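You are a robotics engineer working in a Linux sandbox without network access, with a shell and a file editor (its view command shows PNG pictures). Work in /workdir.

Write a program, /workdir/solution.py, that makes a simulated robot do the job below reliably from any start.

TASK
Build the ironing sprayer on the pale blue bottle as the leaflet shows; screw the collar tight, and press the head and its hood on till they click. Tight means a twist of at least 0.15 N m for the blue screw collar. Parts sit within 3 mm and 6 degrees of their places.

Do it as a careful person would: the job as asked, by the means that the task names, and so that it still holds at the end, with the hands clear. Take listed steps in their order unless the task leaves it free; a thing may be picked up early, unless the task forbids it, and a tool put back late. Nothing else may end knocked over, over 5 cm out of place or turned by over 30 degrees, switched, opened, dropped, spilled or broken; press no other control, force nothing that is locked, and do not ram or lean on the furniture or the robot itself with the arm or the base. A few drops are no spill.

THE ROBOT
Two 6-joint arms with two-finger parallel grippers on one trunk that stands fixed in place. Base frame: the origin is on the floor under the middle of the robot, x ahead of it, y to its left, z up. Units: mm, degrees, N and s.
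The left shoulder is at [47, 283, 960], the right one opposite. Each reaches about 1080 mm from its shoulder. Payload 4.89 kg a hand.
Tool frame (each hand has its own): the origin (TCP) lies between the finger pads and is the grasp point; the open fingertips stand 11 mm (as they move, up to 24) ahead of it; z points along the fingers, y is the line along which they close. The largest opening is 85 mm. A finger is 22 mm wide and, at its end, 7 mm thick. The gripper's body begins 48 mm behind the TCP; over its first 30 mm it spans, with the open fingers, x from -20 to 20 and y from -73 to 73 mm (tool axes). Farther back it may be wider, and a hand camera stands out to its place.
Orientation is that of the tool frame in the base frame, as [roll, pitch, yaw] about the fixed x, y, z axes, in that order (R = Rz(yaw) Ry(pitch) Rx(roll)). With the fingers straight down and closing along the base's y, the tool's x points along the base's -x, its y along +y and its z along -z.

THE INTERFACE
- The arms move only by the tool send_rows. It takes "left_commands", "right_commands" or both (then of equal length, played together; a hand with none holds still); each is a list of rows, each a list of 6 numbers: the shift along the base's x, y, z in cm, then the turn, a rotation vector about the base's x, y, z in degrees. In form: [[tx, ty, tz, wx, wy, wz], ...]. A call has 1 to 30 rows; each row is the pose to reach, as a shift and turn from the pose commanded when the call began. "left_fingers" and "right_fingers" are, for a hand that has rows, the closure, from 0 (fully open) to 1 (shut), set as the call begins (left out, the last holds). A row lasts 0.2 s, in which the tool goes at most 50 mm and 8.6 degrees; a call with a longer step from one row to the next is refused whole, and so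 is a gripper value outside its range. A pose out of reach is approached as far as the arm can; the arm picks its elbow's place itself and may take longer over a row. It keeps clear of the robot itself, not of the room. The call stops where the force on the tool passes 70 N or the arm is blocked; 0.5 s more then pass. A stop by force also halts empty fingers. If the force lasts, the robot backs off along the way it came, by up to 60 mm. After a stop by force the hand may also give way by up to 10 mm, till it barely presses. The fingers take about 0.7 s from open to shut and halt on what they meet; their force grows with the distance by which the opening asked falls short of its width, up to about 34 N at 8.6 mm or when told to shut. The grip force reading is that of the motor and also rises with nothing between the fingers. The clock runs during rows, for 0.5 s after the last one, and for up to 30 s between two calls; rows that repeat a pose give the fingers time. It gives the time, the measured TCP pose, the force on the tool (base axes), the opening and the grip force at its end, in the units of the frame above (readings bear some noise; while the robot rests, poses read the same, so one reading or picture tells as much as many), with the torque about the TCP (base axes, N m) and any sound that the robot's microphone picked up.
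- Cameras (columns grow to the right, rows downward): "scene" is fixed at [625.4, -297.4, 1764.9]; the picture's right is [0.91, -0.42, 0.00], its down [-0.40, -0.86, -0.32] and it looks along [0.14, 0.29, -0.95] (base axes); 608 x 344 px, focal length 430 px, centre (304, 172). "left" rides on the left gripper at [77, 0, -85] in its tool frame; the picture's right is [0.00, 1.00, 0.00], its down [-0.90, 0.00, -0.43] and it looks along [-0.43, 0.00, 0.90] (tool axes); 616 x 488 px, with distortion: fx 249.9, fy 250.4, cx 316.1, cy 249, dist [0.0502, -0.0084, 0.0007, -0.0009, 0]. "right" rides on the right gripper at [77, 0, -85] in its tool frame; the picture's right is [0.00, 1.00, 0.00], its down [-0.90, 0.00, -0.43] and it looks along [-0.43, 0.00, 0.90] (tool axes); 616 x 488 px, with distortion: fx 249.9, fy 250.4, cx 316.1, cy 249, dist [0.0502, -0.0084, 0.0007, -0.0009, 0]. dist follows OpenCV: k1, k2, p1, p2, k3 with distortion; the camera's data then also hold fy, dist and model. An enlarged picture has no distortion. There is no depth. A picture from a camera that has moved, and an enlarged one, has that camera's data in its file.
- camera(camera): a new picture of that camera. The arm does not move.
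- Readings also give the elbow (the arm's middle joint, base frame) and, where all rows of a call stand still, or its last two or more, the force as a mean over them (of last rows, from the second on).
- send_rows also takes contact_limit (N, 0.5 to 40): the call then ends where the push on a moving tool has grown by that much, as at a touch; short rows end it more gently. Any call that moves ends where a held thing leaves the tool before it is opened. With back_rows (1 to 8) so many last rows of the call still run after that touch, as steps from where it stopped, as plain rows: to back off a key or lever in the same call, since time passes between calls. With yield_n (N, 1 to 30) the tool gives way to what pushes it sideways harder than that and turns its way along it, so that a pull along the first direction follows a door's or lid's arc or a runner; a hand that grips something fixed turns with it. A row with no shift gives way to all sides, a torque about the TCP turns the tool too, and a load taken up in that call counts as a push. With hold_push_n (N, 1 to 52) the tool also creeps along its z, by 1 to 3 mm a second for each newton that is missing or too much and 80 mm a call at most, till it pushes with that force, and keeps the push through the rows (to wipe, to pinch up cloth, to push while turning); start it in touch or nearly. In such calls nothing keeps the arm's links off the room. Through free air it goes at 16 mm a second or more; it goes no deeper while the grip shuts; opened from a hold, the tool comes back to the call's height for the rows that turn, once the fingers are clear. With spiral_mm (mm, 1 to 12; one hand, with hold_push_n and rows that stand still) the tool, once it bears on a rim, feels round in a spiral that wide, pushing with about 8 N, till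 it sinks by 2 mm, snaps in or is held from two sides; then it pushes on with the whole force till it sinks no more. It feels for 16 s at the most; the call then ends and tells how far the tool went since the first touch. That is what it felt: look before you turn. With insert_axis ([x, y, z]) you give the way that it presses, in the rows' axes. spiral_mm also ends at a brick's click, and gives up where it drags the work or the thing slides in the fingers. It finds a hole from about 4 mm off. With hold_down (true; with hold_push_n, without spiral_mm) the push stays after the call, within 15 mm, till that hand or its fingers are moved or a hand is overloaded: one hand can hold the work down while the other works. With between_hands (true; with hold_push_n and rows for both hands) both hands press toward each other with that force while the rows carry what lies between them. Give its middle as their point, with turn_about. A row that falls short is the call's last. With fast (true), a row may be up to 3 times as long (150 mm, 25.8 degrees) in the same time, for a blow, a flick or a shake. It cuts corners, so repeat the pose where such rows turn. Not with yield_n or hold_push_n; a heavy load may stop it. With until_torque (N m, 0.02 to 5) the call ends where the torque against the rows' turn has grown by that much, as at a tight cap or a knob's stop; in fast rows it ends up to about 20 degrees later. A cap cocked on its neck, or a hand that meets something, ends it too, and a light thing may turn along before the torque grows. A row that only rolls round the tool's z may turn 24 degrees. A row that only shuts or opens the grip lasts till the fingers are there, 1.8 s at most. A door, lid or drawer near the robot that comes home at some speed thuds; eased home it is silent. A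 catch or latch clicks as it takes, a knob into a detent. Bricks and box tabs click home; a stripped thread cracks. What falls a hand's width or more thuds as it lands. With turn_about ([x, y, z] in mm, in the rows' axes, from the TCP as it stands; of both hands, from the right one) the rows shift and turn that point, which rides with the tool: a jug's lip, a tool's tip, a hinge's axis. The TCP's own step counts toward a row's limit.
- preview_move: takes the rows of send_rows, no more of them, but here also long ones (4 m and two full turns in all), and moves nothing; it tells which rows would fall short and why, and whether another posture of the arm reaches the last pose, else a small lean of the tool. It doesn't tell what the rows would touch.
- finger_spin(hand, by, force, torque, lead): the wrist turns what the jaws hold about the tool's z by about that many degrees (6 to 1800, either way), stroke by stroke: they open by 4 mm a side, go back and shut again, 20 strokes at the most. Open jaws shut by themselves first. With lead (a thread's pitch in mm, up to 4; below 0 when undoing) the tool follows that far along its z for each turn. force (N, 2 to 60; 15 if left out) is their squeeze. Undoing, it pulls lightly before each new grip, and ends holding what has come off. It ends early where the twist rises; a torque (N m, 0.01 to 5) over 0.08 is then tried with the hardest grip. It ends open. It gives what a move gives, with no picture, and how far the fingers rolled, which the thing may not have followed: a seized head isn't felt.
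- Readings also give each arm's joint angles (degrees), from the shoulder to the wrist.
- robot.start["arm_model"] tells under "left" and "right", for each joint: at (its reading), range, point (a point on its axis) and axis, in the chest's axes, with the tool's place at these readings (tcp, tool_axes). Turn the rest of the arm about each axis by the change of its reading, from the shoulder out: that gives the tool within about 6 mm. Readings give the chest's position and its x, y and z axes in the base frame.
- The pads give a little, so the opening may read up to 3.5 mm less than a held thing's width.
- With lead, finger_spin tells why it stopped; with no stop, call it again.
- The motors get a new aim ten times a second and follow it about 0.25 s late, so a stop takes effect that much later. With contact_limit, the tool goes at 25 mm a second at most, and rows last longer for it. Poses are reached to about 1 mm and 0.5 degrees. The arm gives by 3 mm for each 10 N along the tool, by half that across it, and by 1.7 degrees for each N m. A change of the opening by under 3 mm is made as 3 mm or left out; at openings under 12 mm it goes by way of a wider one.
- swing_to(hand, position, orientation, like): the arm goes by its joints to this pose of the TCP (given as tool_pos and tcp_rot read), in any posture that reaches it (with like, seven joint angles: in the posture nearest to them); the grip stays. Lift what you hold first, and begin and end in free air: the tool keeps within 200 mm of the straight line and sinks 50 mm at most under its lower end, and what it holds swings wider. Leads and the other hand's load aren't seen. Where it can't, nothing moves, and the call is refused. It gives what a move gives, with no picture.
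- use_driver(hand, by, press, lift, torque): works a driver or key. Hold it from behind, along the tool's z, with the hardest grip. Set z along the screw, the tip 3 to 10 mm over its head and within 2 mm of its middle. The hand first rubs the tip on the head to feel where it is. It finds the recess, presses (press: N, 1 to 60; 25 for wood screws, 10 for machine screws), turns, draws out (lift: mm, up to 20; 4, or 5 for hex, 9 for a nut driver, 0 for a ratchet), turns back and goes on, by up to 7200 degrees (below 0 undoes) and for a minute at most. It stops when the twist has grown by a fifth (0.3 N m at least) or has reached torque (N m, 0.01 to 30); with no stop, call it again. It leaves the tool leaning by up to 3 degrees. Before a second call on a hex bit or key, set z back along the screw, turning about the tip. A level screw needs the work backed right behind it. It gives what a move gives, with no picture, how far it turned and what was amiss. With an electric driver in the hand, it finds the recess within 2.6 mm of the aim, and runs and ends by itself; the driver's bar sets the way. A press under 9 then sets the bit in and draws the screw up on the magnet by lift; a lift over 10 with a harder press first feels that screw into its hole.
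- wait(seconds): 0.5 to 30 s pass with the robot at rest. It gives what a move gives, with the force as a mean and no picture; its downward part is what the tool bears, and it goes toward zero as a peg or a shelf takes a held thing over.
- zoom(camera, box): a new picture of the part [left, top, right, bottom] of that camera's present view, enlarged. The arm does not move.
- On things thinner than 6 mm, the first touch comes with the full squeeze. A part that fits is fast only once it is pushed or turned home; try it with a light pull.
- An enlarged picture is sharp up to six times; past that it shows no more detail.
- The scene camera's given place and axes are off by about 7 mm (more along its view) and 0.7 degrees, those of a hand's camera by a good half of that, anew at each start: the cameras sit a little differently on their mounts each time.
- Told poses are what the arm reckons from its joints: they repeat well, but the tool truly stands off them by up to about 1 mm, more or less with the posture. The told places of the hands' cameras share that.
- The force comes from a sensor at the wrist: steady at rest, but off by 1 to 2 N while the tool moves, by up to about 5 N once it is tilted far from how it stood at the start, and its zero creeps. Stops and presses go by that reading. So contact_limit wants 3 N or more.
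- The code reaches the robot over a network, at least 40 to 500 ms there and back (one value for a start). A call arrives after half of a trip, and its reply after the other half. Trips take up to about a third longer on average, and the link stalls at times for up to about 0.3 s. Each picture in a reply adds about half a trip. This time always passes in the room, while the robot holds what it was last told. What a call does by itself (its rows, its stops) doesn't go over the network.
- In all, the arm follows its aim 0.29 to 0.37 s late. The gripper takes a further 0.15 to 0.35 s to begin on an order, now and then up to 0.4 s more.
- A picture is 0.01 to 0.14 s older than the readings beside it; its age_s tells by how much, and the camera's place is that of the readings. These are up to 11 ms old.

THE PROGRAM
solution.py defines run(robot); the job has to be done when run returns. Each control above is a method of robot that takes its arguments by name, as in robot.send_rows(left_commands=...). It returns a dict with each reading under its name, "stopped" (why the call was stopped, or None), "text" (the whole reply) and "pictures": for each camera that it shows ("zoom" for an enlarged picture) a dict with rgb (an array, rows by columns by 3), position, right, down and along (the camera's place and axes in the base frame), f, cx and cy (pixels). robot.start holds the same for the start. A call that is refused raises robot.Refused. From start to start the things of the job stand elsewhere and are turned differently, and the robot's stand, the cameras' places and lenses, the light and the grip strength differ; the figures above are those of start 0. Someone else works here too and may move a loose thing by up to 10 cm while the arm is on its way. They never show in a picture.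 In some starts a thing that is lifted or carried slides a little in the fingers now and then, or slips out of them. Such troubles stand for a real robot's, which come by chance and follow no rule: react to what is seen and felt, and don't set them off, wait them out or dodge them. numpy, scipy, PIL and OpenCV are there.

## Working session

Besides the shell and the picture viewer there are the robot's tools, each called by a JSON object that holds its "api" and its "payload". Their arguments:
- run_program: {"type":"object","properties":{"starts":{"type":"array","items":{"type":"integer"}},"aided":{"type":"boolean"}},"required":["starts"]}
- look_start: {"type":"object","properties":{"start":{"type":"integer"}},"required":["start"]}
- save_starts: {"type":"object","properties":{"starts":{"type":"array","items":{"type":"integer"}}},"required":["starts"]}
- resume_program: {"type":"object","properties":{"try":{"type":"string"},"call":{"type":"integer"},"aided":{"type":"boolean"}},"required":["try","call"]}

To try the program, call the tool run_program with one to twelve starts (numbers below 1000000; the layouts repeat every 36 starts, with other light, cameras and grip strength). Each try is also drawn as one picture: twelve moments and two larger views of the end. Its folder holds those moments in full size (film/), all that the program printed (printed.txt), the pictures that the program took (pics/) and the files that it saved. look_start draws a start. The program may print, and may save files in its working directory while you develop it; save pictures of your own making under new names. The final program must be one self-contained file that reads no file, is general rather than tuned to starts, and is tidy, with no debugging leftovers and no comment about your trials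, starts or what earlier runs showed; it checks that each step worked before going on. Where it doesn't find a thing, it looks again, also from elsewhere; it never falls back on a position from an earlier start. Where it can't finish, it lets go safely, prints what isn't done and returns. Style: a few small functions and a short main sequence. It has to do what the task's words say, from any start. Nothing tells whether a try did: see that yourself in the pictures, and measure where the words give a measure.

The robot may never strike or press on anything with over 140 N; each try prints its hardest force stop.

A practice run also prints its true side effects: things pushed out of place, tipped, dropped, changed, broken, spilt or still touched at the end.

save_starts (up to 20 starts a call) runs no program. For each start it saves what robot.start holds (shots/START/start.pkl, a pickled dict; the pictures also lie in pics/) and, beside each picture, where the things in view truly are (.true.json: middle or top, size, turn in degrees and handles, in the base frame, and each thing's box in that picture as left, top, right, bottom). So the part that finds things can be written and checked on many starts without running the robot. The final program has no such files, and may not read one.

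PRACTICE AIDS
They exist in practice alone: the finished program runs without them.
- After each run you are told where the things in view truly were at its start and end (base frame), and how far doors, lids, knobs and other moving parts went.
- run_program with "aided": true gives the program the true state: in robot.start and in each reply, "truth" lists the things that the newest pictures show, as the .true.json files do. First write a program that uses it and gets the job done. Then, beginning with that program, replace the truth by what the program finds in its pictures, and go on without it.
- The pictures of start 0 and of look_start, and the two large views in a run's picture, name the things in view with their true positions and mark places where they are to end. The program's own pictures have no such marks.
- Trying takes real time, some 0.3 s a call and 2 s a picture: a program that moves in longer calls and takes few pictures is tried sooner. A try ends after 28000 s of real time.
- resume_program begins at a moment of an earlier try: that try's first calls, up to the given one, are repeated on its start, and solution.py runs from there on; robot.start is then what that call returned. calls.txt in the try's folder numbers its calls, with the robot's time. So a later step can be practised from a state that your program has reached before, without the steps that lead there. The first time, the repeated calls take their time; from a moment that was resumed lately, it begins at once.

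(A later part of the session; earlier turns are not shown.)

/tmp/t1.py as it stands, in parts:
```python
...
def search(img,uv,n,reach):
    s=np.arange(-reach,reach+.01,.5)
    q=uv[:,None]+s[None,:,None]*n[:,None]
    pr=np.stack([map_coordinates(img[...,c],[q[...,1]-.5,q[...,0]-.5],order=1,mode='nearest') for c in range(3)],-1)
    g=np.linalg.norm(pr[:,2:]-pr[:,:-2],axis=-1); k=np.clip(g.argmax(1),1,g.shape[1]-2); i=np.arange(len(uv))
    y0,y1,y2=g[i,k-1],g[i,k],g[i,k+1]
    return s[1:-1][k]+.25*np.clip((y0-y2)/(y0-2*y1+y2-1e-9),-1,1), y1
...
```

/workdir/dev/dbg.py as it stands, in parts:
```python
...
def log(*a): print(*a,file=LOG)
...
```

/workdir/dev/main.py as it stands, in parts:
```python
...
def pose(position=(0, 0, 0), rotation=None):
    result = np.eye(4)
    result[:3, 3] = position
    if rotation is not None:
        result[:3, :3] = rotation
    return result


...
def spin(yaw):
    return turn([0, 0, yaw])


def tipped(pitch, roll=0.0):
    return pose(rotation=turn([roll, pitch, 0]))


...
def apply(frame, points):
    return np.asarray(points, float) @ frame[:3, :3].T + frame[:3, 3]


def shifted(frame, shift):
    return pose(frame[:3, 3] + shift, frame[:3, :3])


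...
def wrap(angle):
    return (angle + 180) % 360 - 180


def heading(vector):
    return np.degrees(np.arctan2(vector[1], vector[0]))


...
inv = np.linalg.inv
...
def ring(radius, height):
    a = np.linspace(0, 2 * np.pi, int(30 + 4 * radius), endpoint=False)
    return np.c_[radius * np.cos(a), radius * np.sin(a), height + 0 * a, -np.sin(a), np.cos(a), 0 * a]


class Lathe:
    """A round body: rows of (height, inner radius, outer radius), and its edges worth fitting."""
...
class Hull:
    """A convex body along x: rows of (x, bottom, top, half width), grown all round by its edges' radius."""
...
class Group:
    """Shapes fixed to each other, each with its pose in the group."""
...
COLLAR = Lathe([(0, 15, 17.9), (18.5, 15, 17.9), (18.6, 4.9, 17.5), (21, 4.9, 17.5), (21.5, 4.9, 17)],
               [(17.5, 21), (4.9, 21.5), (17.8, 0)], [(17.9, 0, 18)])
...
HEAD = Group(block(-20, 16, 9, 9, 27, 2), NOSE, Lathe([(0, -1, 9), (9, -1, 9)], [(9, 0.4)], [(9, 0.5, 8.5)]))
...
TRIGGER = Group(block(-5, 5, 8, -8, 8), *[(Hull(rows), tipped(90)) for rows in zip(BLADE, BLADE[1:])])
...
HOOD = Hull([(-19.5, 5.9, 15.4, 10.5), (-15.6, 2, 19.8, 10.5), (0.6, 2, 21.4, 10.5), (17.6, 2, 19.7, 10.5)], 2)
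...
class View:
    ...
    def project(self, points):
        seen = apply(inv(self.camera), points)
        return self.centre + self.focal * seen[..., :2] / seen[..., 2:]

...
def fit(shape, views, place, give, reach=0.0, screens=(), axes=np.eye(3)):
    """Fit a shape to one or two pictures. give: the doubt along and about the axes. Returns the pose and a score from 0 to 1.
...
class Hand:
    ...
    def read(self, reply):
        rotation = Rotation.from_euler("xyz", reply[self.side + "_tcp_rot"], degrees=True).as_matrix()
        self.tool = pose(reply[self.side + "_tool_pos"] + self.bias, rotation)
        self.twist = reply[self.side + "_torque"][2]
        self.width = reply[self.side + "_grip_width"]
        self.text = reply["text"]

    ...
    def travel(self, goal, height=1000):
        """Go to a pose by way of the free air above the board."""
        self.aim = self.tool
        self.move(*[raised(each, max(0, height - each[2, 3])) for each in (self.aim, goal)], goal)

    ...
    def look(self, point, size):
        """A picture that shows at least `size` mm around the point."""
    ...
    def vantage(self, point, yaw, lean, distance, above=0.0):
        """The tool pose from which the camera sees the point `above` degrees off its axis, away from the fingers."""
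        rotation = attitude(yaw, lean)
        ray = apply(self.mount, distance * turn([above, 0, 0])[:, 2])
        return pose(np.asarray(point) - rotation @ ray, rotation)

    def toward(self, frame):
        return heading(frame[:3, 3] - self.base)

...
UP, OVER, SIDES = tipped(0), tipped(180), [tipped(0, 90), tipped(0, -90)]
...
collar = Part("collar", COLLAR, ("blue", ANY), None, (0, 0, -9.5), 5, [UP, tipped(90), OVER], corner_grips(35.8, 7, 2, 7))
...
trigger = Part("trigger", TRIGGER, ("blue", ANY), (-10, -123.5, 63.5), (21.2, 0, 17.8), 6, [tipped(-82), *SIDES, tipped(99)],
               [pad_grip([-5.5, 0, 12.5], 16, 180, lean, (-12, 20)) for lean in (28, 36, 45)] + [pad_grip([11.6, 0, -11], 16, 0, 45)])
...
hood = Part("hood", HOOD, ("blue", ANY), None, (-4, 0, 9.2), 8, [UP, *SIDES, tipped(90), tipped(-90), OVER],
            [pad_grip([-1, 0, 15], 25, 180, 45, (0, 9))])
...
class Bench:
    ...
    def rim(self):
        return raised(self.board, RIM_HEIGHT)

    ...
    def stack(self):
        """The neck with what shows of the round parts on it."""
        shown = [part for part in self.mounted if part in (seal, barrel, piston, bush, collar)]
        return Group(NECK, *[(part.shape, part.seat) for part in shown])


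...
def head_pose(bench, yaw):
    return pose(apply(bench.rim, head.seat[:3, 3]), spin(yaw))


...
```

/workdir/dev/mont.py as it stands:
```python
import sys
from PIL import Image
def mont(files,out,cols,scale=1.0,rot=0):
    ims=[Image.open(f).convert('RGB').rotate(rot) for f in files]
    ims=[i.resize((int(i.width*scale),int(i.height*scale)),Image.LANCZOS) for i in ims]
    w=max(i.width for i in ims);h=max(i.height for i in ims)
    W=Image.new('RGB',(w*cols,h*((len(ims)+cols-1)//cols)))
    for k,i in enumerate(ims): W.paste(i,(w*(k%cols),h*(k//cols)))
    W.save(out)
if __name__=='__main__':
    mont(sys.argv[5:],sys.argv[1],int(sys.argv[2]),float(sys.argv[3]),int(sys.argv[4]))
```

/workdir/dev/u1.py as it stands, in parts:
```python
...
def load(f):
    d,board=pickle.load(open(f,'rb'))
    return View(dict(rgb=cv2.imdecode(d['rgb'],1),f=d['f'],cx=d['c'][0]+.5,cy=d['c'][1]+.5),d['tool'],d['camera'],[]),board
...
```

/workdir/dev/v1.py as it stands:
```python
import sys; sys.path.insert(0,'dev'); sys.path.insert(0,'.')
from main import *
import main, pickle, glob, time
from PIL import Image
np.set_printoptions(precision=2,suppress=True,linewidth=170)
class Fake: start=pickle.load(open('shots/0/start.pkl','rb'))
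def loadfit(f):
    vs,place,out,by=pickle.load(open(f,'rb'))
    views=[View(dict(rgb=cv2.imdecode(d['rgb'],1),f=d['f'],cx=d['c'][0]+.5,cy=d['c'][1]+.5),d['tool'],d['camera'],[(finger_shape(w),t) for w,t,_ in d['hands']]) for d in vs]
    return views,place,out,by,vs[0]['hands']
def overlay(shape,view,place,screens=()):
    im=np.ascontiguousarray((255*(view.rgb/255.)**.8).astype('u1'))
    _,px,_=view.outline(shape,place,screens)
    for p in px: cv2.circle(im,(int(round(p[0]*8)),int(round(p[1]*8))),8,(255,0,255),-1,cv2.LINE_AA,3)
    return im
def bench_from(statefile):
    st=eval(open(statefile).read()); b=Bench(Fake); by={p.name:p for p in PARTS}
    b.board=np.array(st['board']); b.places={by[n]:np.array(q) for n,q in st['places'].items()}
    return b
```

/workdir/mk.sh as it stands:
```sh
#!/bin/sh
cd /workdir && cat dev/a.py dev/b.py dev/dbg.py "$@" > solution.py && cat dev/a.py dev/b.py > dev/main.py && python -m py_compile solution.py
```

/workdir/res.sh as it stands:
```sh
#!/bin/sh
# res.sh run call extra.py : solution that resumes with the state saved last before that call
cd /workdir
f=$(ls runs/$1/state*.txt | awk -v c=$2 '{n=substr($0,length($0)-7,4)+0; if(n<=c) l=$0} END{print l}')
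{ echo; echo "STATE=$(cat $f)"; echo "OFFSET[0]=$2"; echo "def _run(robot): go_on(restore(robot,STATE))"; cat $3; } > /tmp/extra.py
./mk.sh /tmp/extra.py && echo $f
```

View /tmp/m.png

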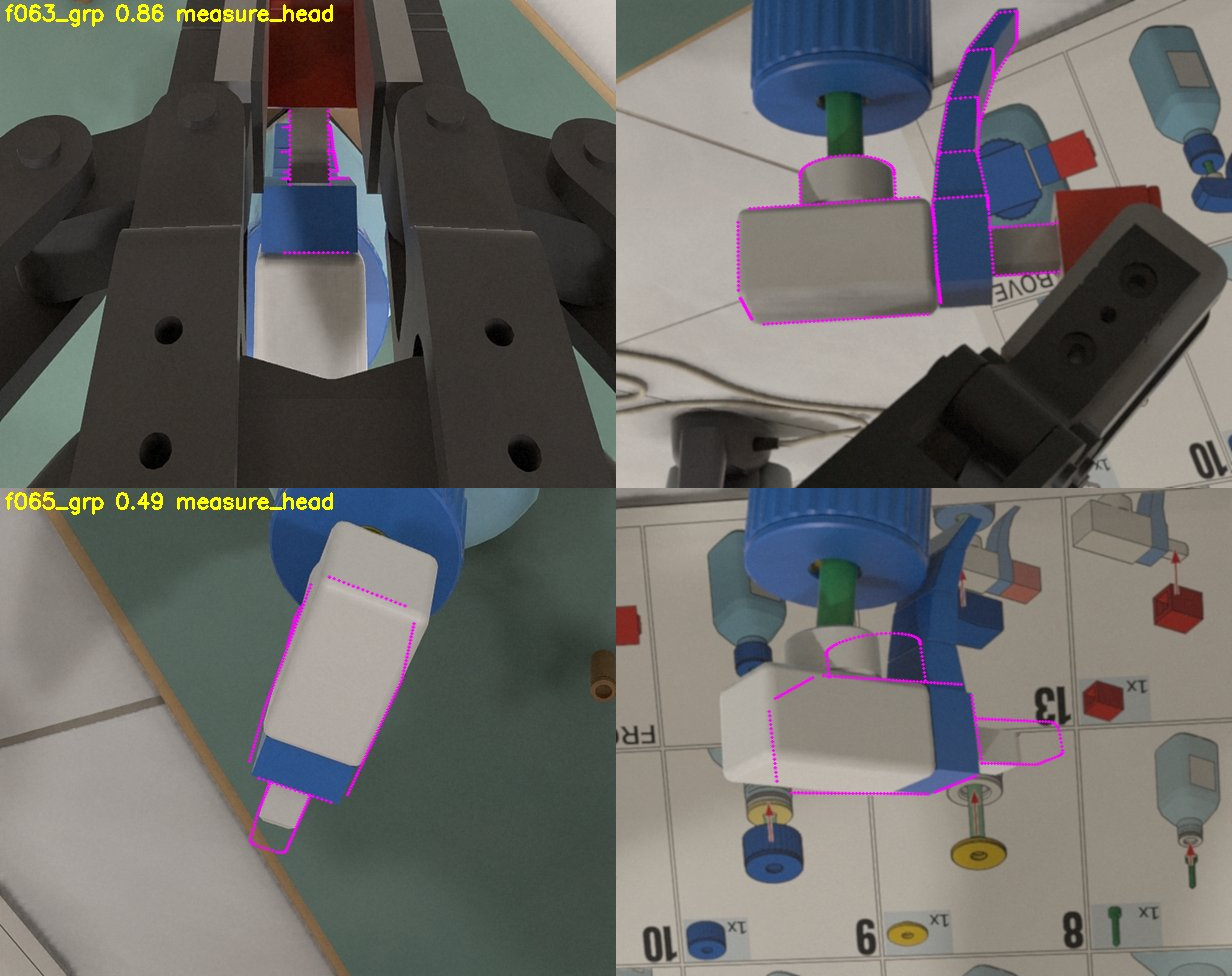

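```bash
cd /workdir && cat > /tmp/h.py <<'E'
import sys; sys.path.insert(0,'dev')
from v1 import *
views,place,out,by,hands=loadfit('runs/039_start3/f065_grp.pkl')
b=bench_from(sorted(glob.glob('runs/039_start3/state*'))[-3])
whole=Group(HEAD,(TRIGGER,trigger.seat)); res=[]
for sw in range(-16,17,4):
  for nod in range(-12,13,4):
    p,s=fit(whole,views,head_pose(b,48+sw)@tipped(nod),[1.5,1.5,1,2,2,4],10); res.append((s,sw,nod,p))
for s,sw,nod,p in sorted(res,key=lambda e:-e[0])[:5]: print(round(s,2),sw,nod,(p-head_pose(b,0))[:3,3],-np.degrees(p[2,0]),np.degrees(p[2,1]),heading(p[:3,0]))
p,s=fit(COLLAR,views,b.rim@collar.seat,[2,2,1,3,3,0],8); print(s,(p-b.rim@collar.seat)[:3,3],np.degrees(p[:2,2]))
E
python /tmp/h.py; grep -h "HEAD" runs/039_start{12,24,13,29}/log.txt | awk '{n=gsub(/0\.[0-9]+[],]/,"&"); if (n>9) print}' | cut -c1-170 | head
```

```text
0.83 4 4 [-7.59 -7.4   2.88] 5.051902053177467 -0.2777480306184963 47.66994306969892
0.82 0 8 [-7.62 -7.39  2.9 ] 5.128770405599106 -0.19208453978017373 47.68335538145803
0.82 0 4 [-7.57 -7.41  2.87] 5.028983770249739 -0.3323226890046805 47.66358349735816
0.82 -4 4 [-7.55 -7.4   2.86] 4.998252902679351 -0.37337328526864355 47.64885296306784
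0.5 8 4 [-6.48 -7.58  2.33] 4.367172479140911 0.463053903173799 51.81998232022927
0.5526244044303894 [-5.94 -5.91  1.7 ] [-3.   -2.31]
```

```bash
cd /workdir && grep "inspect" runs/039_start12/log.txt | tail -8 | cut -c1-120; ls runs/039_start12/*inspect* runs/039_start8/*inspect*; python dev/mont.py /tmp/m.png 2 0.62 0 runs/039_start8/f030_inspect.jpg runs/039_start8/f032_inspect.jpg runs/039_start12/f078_inspect.jpg $(ls runs/039_start12/*inspect* | tail -1)
```

```text
  inspect hood n=2 [ 834.71 -189.33  762.49] up=[0. 0. 1.] yaw=26 s=0.63
  inspect hood n=8 [ 913.61 -182.89  783.69] up=[-0.01 -0.   -1.  ] yaw=-156 s=0.77
  inspect hood n=8 [ 913.7  -182.52  783.7 ] up=[-0.01 -0.   -1.  ] yaw=-156 s=0.74
  inspect hood n=8 [ 912.82 -183.51  783.69] up=[-0.01 -0.   -1.  ] yaw=-156 s=0.77
  inspect hood n=8 [741.48 -37.41 774.51] up=[ 0.    1.   -0.01] yaw=-244 s=0.90
  inspect hood n=8 [741.08 -36.99 774.23] up=[ 0.    1.   -0.01] yaw=-231 s=0.90
  inspect hood n=8 [740.99 -36.29 774.42] up=[ 0.    1.   -0.01] yaw=-239 s=0.89
  inspect hood n=8 [740.66 -35.33 774.37] up=[ 0.    1.   -0.01] yaw=-234 s=0.86
runs/039_start12/f070_inspect.jpg
runs/039_start12/f078_inspect.jpg
runs/039_start12/f081_inspect.jpg
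runs/039_start12/f088_inspect.jpg
runs/039_start12/f090_inspect.jpg
runs/039_start12/f093_inspect.jpg
runs/039_start12/f096_inspect.jpg
runs/039_start12/f099_inspect.jpg
runs/039_start8/f030_inspect.jpg
runs/039_start8/f032_inspect.jpg
```

View /tmp/m.png

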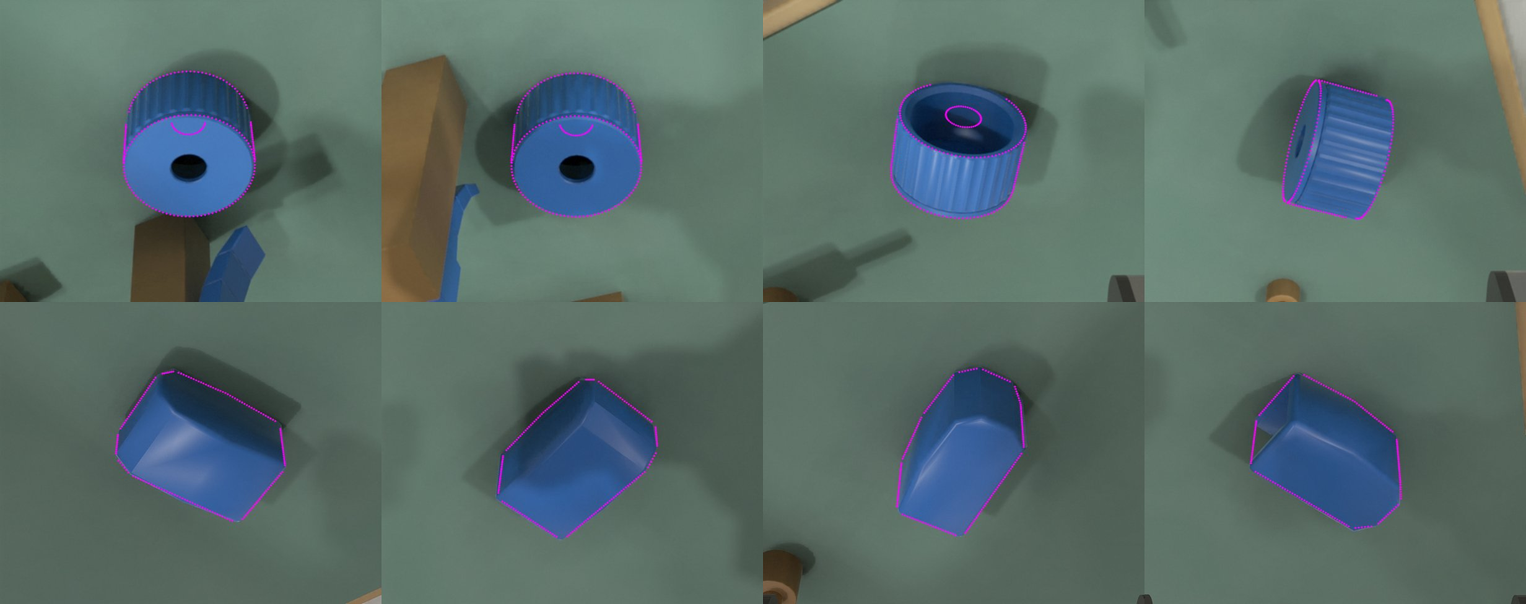

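```bash
cd /workdir && tail -1 runs/039_start12/calls.txt | cut -c1-80; tail -1 runs/038_start21/calls.txt | cut -c1-80; cat > dev/x3.py <<'E'
def go_on(b):
    h=b.right
    for name,(x,y,z),views in SPOTS:
        for k,(swing,lean) in enumerate(views):
            h.travel(h.vantage([x,y,z],h.toward(pose([x,y,z]))+swing,lean,200)); v=h.look([x,y,z],30)
            pickle.dump(([dict(rgb=cv2.imencode('.jpg',v.rgb,[1,96])[1],f=v.focal,c=v.centre,camera=v.camera,tool=v.tool,hands=v.hands)],pose([x,y,z]),pose([x,y,z]),name),open(f'v_{name}{k}.pkl','wb'))
            Image.fromarray(v.rgb).save(f'v_{name}{k}.jpg',quality=90)
SPOTS=[('hood',(731,-43,774),[(s,-30) for s in (-140,-90,-40,10,60,110,150)])]
E
./res.sh 039_start12 793 dev/x3.py
```

```text
793 1769.0 s send_rows
290 579.4 s camera
runs/039_start12/state0761.txt
```

{"api": "resume_program", "payload": {"try": "039_start12", "call": 793, "aided": true}}

```text
start 12: the program ran to its end; ended at 1808 s after 15 calls; force stops 0; side effects: none; picture: runs/040_start12/film.png
truly, at the start (base frame, mm): black neck seal middle [765.0, 260.0, 774.0], turned -90.0 degrees; white pump barrel middle [730.0, 200.0, 788.0], turned 1.0 degrees; long dip tube middle [765.0, 390.0, 802.0], turned -90.0 degrees; steel return spring middle [831.0, 212.0, 774.0], turned 132.0 degrees; green pump piston middle [787.0, 114.0, 785.0], turned -145.0 degrees; yellow guide bush middle [765.0, 40.0, 774.0], turned -90.0 degrees; blue trigger middle [875.0, 31.0, 806.0], turned -90.0 degrees; red spray nozzle middle [875.0, -55.0, 784.0], turned -90.0 degrees; blue screw collar middle [747.0, -9.0, 773.0], turned 159.0 degrees; white spray head middle [765.0, -109.0, 789.0], turned -90.0 degrees; blue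 head hood middle [836.0, -190.0, 773.0], turned -154.0 degrees
truly, at the end (base frame, mm): black neck seal middle [885.0, 150.0, 885.0], turned -67.0 degrees; white pump barrel middle [885.0, 150.0, 867.0], turned 7.0 degrees; long dip tube middle [885.0, 150.0, 813.0], turned -112.0 degrees; green pump piston middle [885.0, 151.0, 900.0], turned -154.0 degrees; yellow guide bush middle [885.0, 150.0, 892.0], turned -98.0 degrees; blue trigger middle [903.0, 170.0, 911.0], turned -132.0 degrees; red spray nozzle middle [911.0, 177.0, 931.0], turned -132.0 degrees; blue screw collar middle [885.0, 150.0, 888.0], turned 148.0 degrees; white spray head middle [894.0, 159.0, 927.0], turned -132.0 degrees; blue head hood middle [731.0, -43.0, 774.0], turned 131.0 degrees; sprayer work board middle [840.0, 150.0, 794.0], turned -90.0 degrees; pale blue sprayer bottle middle [885.0, 150.0, 824.0], turned -91.0 degrees
truly, parts that move: top left built-in cupboard drawer slides from 0 (shut) to 353 (open) mm: 0 at the start, 0 to 0 on the way, 0 at the end; left built-in cupboard door turns from 0 (shut) to 108 (open) degrees: 0 at the start, 0 to 0 on the way, 0 at the end
```

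```bash
cd /workdir && cat > /tmp/h.py <<'E'
import sys; sys.path.insert(0,'dev')
from v1 import *
V=[loadfit(f'runs/040_start12/v_hood{k}.pkl')[0][0] for k in range(7)]
res=[]
for rest in SIDES:
  for yaw in range(0,360,6):
    p=pose(rotation=spin(yaw))@rest; p=shifted(p,np.array([731,-43,774.5])-apply(p,hood.middle))
    if abs(wrap(2*(yaw-131)))<25: res.append(fit(HOOD,[V[2],V[4]],p,[3,3,1,1.5,1.5,5],5))
p,s=max(res,key=lambda e:e[1]); print(s,p); pickle.dump(p,open('/tmp/hood.pkl','wb'))
for k,v in enumerate(V):
    q,s=fit(HOOD,[v],p,[1,1,.3,.3,.3,.5],2); print(k,s,apply(inv(q),v.eye))
    # rectify the faces
ims=[]
def rect(v,q,fn,w,h):
    a,c=np.meshgrid(np.arange(w)/10,np.arange(h)/10); px=v.project(apply(q,fn(a,c))).astype('f4')
    im=cv2.remap((255*(v.rgb/255.)**.6).astype('u1'),px[...,0],px[...,1],1)
    for i in range(0,w,50): im[:8,i]=(255,255,0)
    for i in range(0,h,50): im[i,:8]=(255,255,0)
    return im
for v in V:
    q,s=fit(HOOD,[v],p,[1,1,.3,.3,.3,.5],2); e=apply(inv(q),v.eye)
    if e[2]<-70: ims.append(rect(v,q,lambda a,c:np.stack([a-25,c-15,0*a],-1),500,300))
    if e[0]>70: ims.append(rect(v,q,lambda a,c:np.stack([0*a+19.6,c-15,a-5],-1),500,300))
    if e[0]<-100: ims.append(rect(v,q,lambda a,c:np.stack([0*a-21,c-15,a-5],-1),500,300))
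ims+=[ims[0]*0]*(-len(ims)%3)
Image.fromarray(np.vstack([np.hstack(ims[i:i+3]) for i in range(0,len(ims),3)])).save('/tmp/m.png')
E
python /tmp/h.py
```

```text
0.8113491535186768 [[  0.66  -0.    -0.75 739.75]
 [ -0.75   0.01  -0.66 -34.39]
 [  0.01   1.     0.   774.08]
 [  0.     0.     0.     1.  ]]
0 0.700925886631012 [ -74.63  114.28 -126.97]
1 0.8547486066818237 [-158.79  115.36  -25.21]
2 0.9226519465446472 [-129.15  114.25  111.25]
3 0.9608938694000244 [ -6.19 113.02 176.81]
4 0.7366970777511597 [122.08 112.1  123.75]
5 0.8912298679351807 [166.34 111.77  -7.38]
6 0.8044692873954773 [101.27 112.98 -85.19]
```

View /tmp/m.png

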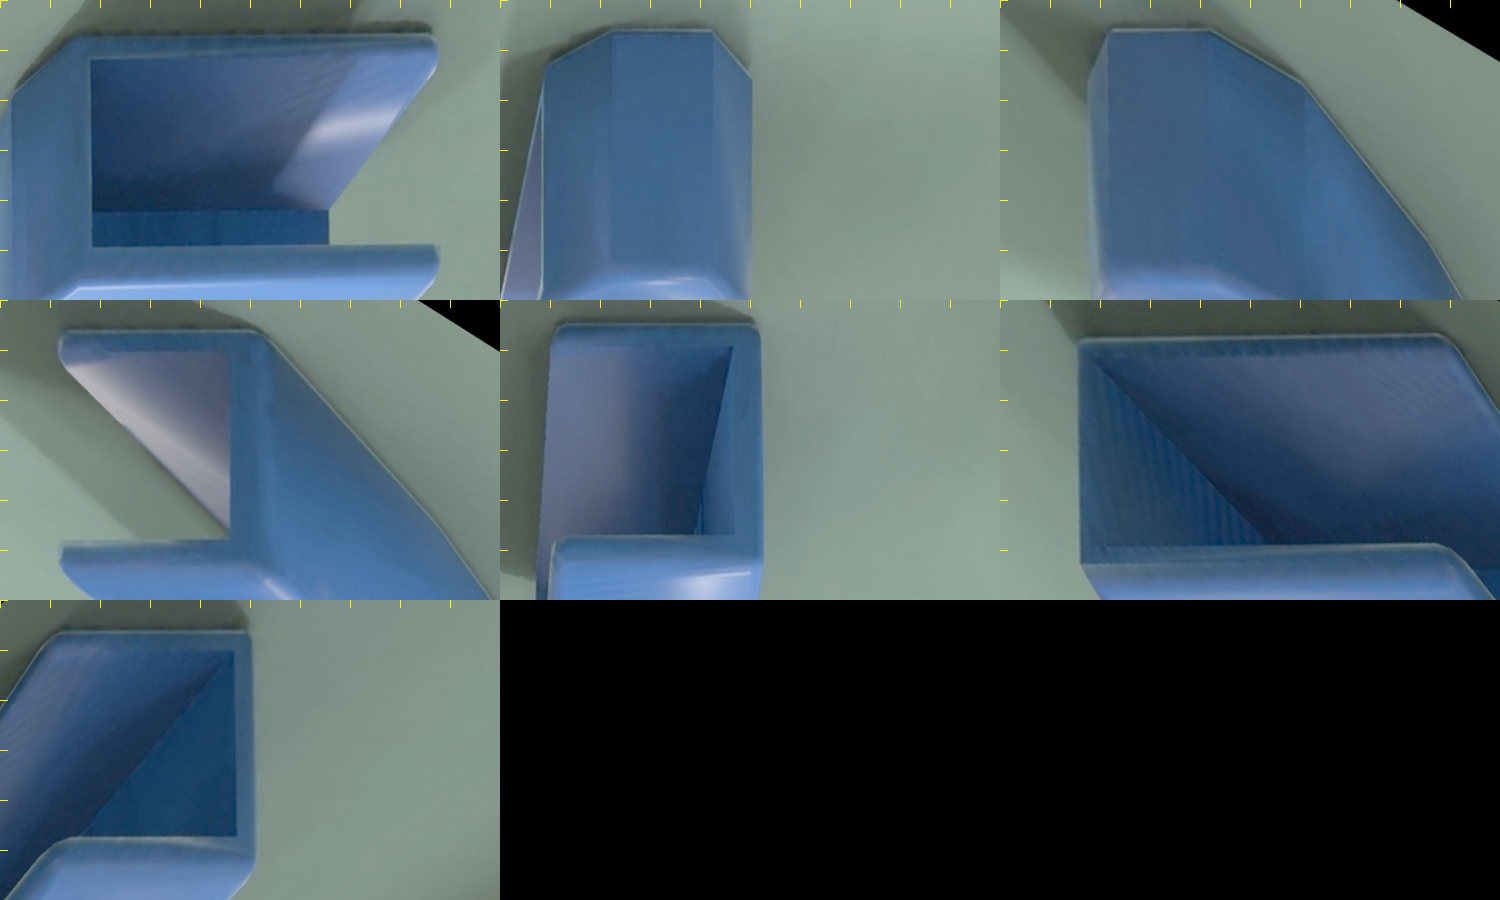

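```bash
cd /workdir && cat > /tmp/h.py <<'E'
import sys; sys.path.insert(0,'dev')
from v1 import *
views,place,out,by,hands=loadfit('runs/039_start8/f039_grp.pkl')
held=hands[0][1]@inv(hands[0][2]); over=held@pose([0,0,21.5])@tipped(180)
C=Lathe(COLLAR.rows,[(17.5,21),(4.9,21.5),(17.8,0)],[(17.9,0,18)])
q,s=fit(C,views,over,[1,1,1,1,1,0],3); print(s)
v=views[0]; rs=np.arange(2,19,.1)
prof=np.array([np.median(map_coordinates(v.image[...,2],v.project(apply(q,ring(r,0)[:,:3])).T[::-1],order=1)) for r in rs])
d=np.gradient(prof); print([(round(r,1),round(x,3)) for r,x,a,c in zip(rs[1:],d[1:],d,d[2:]) if abs(x)>.008 and abs(x)>=max(abs(a),abs(c))])
Image.fromarray(np.hstack([v.rgb for v in views])).save('/tmp/m.png')
V=[loadfit(f'runs/040_start12/v_hood{k}.pkl')[0][0] for k in range(7)]
p=pickle.load(open('/tmp/hood.pkl','rb'))
data=[([V[i],V[j]],p) for i,j in ((0,2),(1,3),(4,6),(3,5))]
def mk(x):
    h=x[9]
    return Hull([(x[0],x[1],x[2],h),(x[3],2,x[4],h),(x[5],2,x[6],h),(x[7],2,x[8],h)],2)
x=np.array([-19.5,5.9,15.4,-15.6,19.8,0.6,21.4,17.6,19.7,10.5])
def sc(x):
    H=mk(x); return np.mean([fit(H,vs,q,[1,1,1,1,1,1],0)[1] for vs,q in data])
data=[(vs,fit(HOOD,vs,q,[1,1,1,1,1,1],2)[0]) for vs,q in data]
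best=sc(x); print(best)
for st in (.5,.25):
  for i in range(10):
    for sg in (1,-1):
        while True:
            y=x.copy(); y[i]+=sg*st; s=sc(y)
            if s>best+.002: x,best=y,s
            else: break
  print(best,x)
E
python /tmp/h.py
```

```text
0.7239999771118164
[(np.float64(2.7), np.float32(-0.013)), (np.float64(3.1), np.float32(-0.033)), (np.float64(3.9), np.float32(-0.014)), (np.float64(4.3), np.float32(-0.057)), (np.float64(4.8), np.float32(-0.017)), (np.float64(5.2), np.float32(-0.027)), (np.float64(5.4), np.float32(-0.021)), (np.float64(5.8), np.float32(-0.099)), (np.float64(6.2), np.float32(-0.108)), (np.float64(7.9), np.float32(-0.016)), (np.float64(10.5), np.float32(-0.009)), (np.float64(10.8), np.float32(0.015)), (np.float64(11.2), np.float32(0.008)), (np.float64(11.6), np.float32(0.064)), (np.float64(11.9), np.float32(0.095)), (np.float64(12.8), np.float32(0.016)), (np.float64(13.1), np.float32(0.014)), (np.float64(13.4), np.float32(0.014)), (np.float64(14.0), np.float32(0.023)), (np.float64(14.6), np.float32(0.04)), (np.float64(16.1), np.float32(-0.024)), (np.float64(16.3), np.float32(-0.023)), (np.float64(17.1), np.float32(-0.03)), (np.float64(17.6), np.float32(0.047))]
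0.8649506568908691
0.8830651342868805 [-19.5   6.4  15.4 -16.1  19.8   0.6  21.4  17.6  19.7  10.5]
0.900622695684433 [-19.5    6.65  15.4  -16.1   19.8    0.6   21.65  17.6   19.7   10.5 ]
```

View /tmp/m.png

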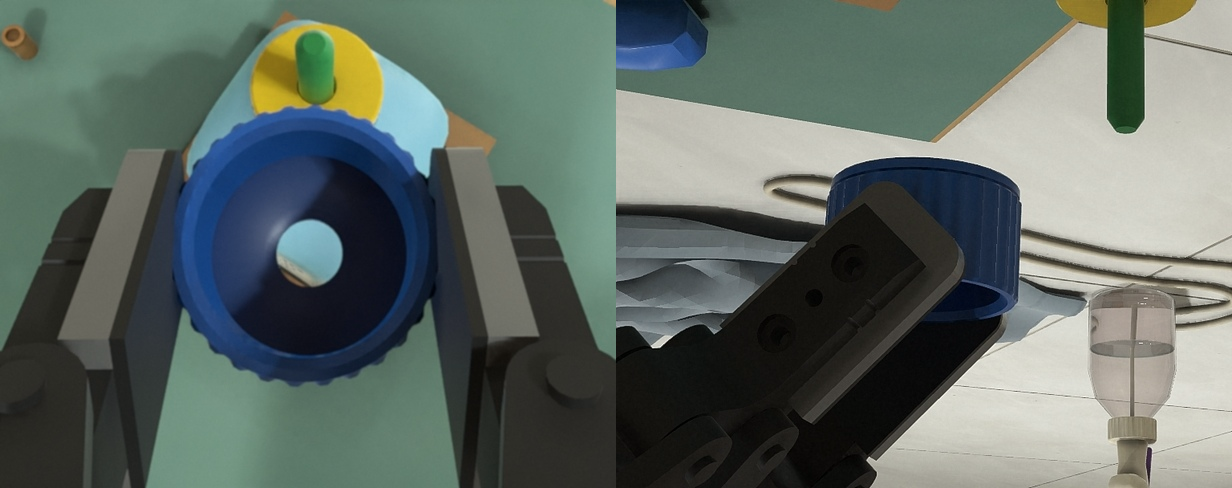

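```bash
cd /workdir && cat > /tmp/h.py <<'E'
import sys,re,glob,numpy as np
for r in sorted(glob.glob('runs/039*')+glob.glob('runs/036*')):
    out=[]; cur=None
    for l in open(r+'/log.txt'):
        m=re.match(r'\s+take (.*) (left|right) \[(\d+)\].*lean=(\d+)',l)
        if m: cur=m.groups()
        m=re.search(r'measure_held.*d=\[(.*?)\].*s=(.*)',l)
        if m and cur and float(m[2])>.6:
            d=np.array(m[1].split(),float); a=np.radians(int(cur[3]))
            out.append(f'{cur[0][-3:]}{cur[1][0].upper()}:{-(d[2]*np.cos(a)-d[0]*np.sin(a)):.1f}'); cur=None
    z=eval(open(sorted(glob.glob(r+'/state*'))[0]).read())['board'][2][3]
    print(r[5:],f'{z:.1f}',*out)
E
python /tmp/h.py; cat dev/u1.py | head -30; ls runs/038_start2*/survey*.pkl | wc -l
```

```text
036_start0 761.6 ealL:0.1 relL:-0.6 ubeL:0.5 allL:0.2 ingL:0.7 tonL:-1.0 ushR:-1.2 larR:0.8 eadR:0.5 gerR:-0.9 zleR:-1.2 oodR:-0.8
036_start12 762.2 ealL:0.3 relR:0.2 ubeL:0.5 allL:-1.9 ingL:0.0 tonR:-2.3 ushR:-1.1 larR:-0.8 eadR:-1.2 gerR:-1.0 zleR:-0.9
036_start33 762.1 ealL:-1.1 relL:0.5 ubeL:0.7 allL:-0.1 ingL:0.4 tonL:-1.2 ushR:0.0 larR:-0.8 eadR:-0.6 gerR:-1.1 zleR:-0.6 oodR:0.1
036_start8 762.8 ealL:-2.1
039_start12 762.5 ealL:-0.9 relL:-1.5 ubeL:-0.3 allL:0.2 ingL:-0.5 tonR:-3.0 ushR:-0.8 larR:-1.3 eadR:-1.1 gerR:-0.8 zleR:-0.2
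039_start13 762.1 ealL:-1.0 relL:-0.3 ubeL:-1.2 allL:-0.5 ingL:0.3 tonL:-0.2 ushR:0.0 larR:-0.5 eadR:-0.3 gerR:-0.7 zleR:0.3 oodR:-0.4
039_start24 762.9 ealL:-0.4 relL:-0.3 ubeL:0.4 allL:-0.4 ingL:0.3 tonL:0.5 ushR:-1.0 larR:-0.5 eadR:-0.5 gerR:-1.0 zleR:0.6 oodR:-0.9
039_start29 761.9 ealL:-0.5 relR:0.0 ubeL:-7.1 allL:-0.3 ingR:1.2 tonL:-3.0 ushR:0.2 larR:0.3 eadR:-0.7 gerR:-0.4 zleR:0.1 oodR:0.1
039_start3 762.8 ealL:-0.2 relR:-0.3 ubeL:-0.9 allL:-0.7 ingR:1.5 tonL:-1.0 ushR:-0.2 larR:0.7 eadR:-0.1 gerR:-0.8 zleR:-0.6 zleR:0.3 oodR:-0.8
039_start8 762.6 ealL:-0.6 relL:-0.9 ubeL:-1.1 allL:-0.2 ingR:-0.7 tonL:-1.4 ushR:-1.1 larR:0.3
import sys; sys.path.insert(0,'dev'); sys.path.insert(0,'.')
from main import *
import main, pickle, glob, time
from lay import truth
np.set_printoptions(precision=1,suppress=True,linewidth=170)
NAMES={'seal':'black neck seal','barrel':'white pump barrel','dip tube':'long dip tube','ball':'steel valve ball','spring':'steel return spring','piston':'green pump piston','bush':'yellow guide bush','collar':'blue screw collar','head':'white spray head','trigger':'blue trigger','nozzle':'red spray nozzle','hood':'blue head hood'}
def load(f):
    d,board=pickle.load(open(f,'rb'))
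    return View(dict(rgb=cv2.imdecode(d['rgb'],1),f=d['f'],cx=d['c'][0]+.5,cy=d['c'][1]+.5),d['tool'],d['camera'],[]),board
if __name__=='__main__':
  res={p.name:[[],[]] for p in PARTS}
  for d in sorted(glob.glob('runs/028_start*')):
    s=int(d.split('start')[1]); T=truth(s)
    for f in sorted(glob.glob(d+'/survey*.pkl')):
        v,board=load(f); seen=sightings(v,PARTS,board)
        for p in PARTS:
            c=np.array(T[NAMES[p.name]]['centre'] if NAMES[p.name] in T else apply(board@p.stand,p.middle))
            r=seen.get(p,[])
            ok=[(m,q) for m,q in r if norm(apply(q,p.middle)[:2]-c[:2])<10]
            bad=[(m,q) for m,q in r if norm(apply(q,p.middle)[:2]-c[:2])>=10]
            px=v.project(c)
            if (px>5).all() and (px<[611,483]).all(): res[p.name][0].append(f'{ok[0][0]:.2f}x{len(ok)}' if ok else f'MISS{s}')
            if bad and bad[0][0]>.55: res[p.name][1].append(f'{s}:{bad[0][0]:.2f}{(inv(board)@bad[0][1])[:2,3].round().astype(int).tolist()}'.replace(' ',''))
  for k,(a,b) in res.items(): print(k,*a); print('    false',*b)
39
```

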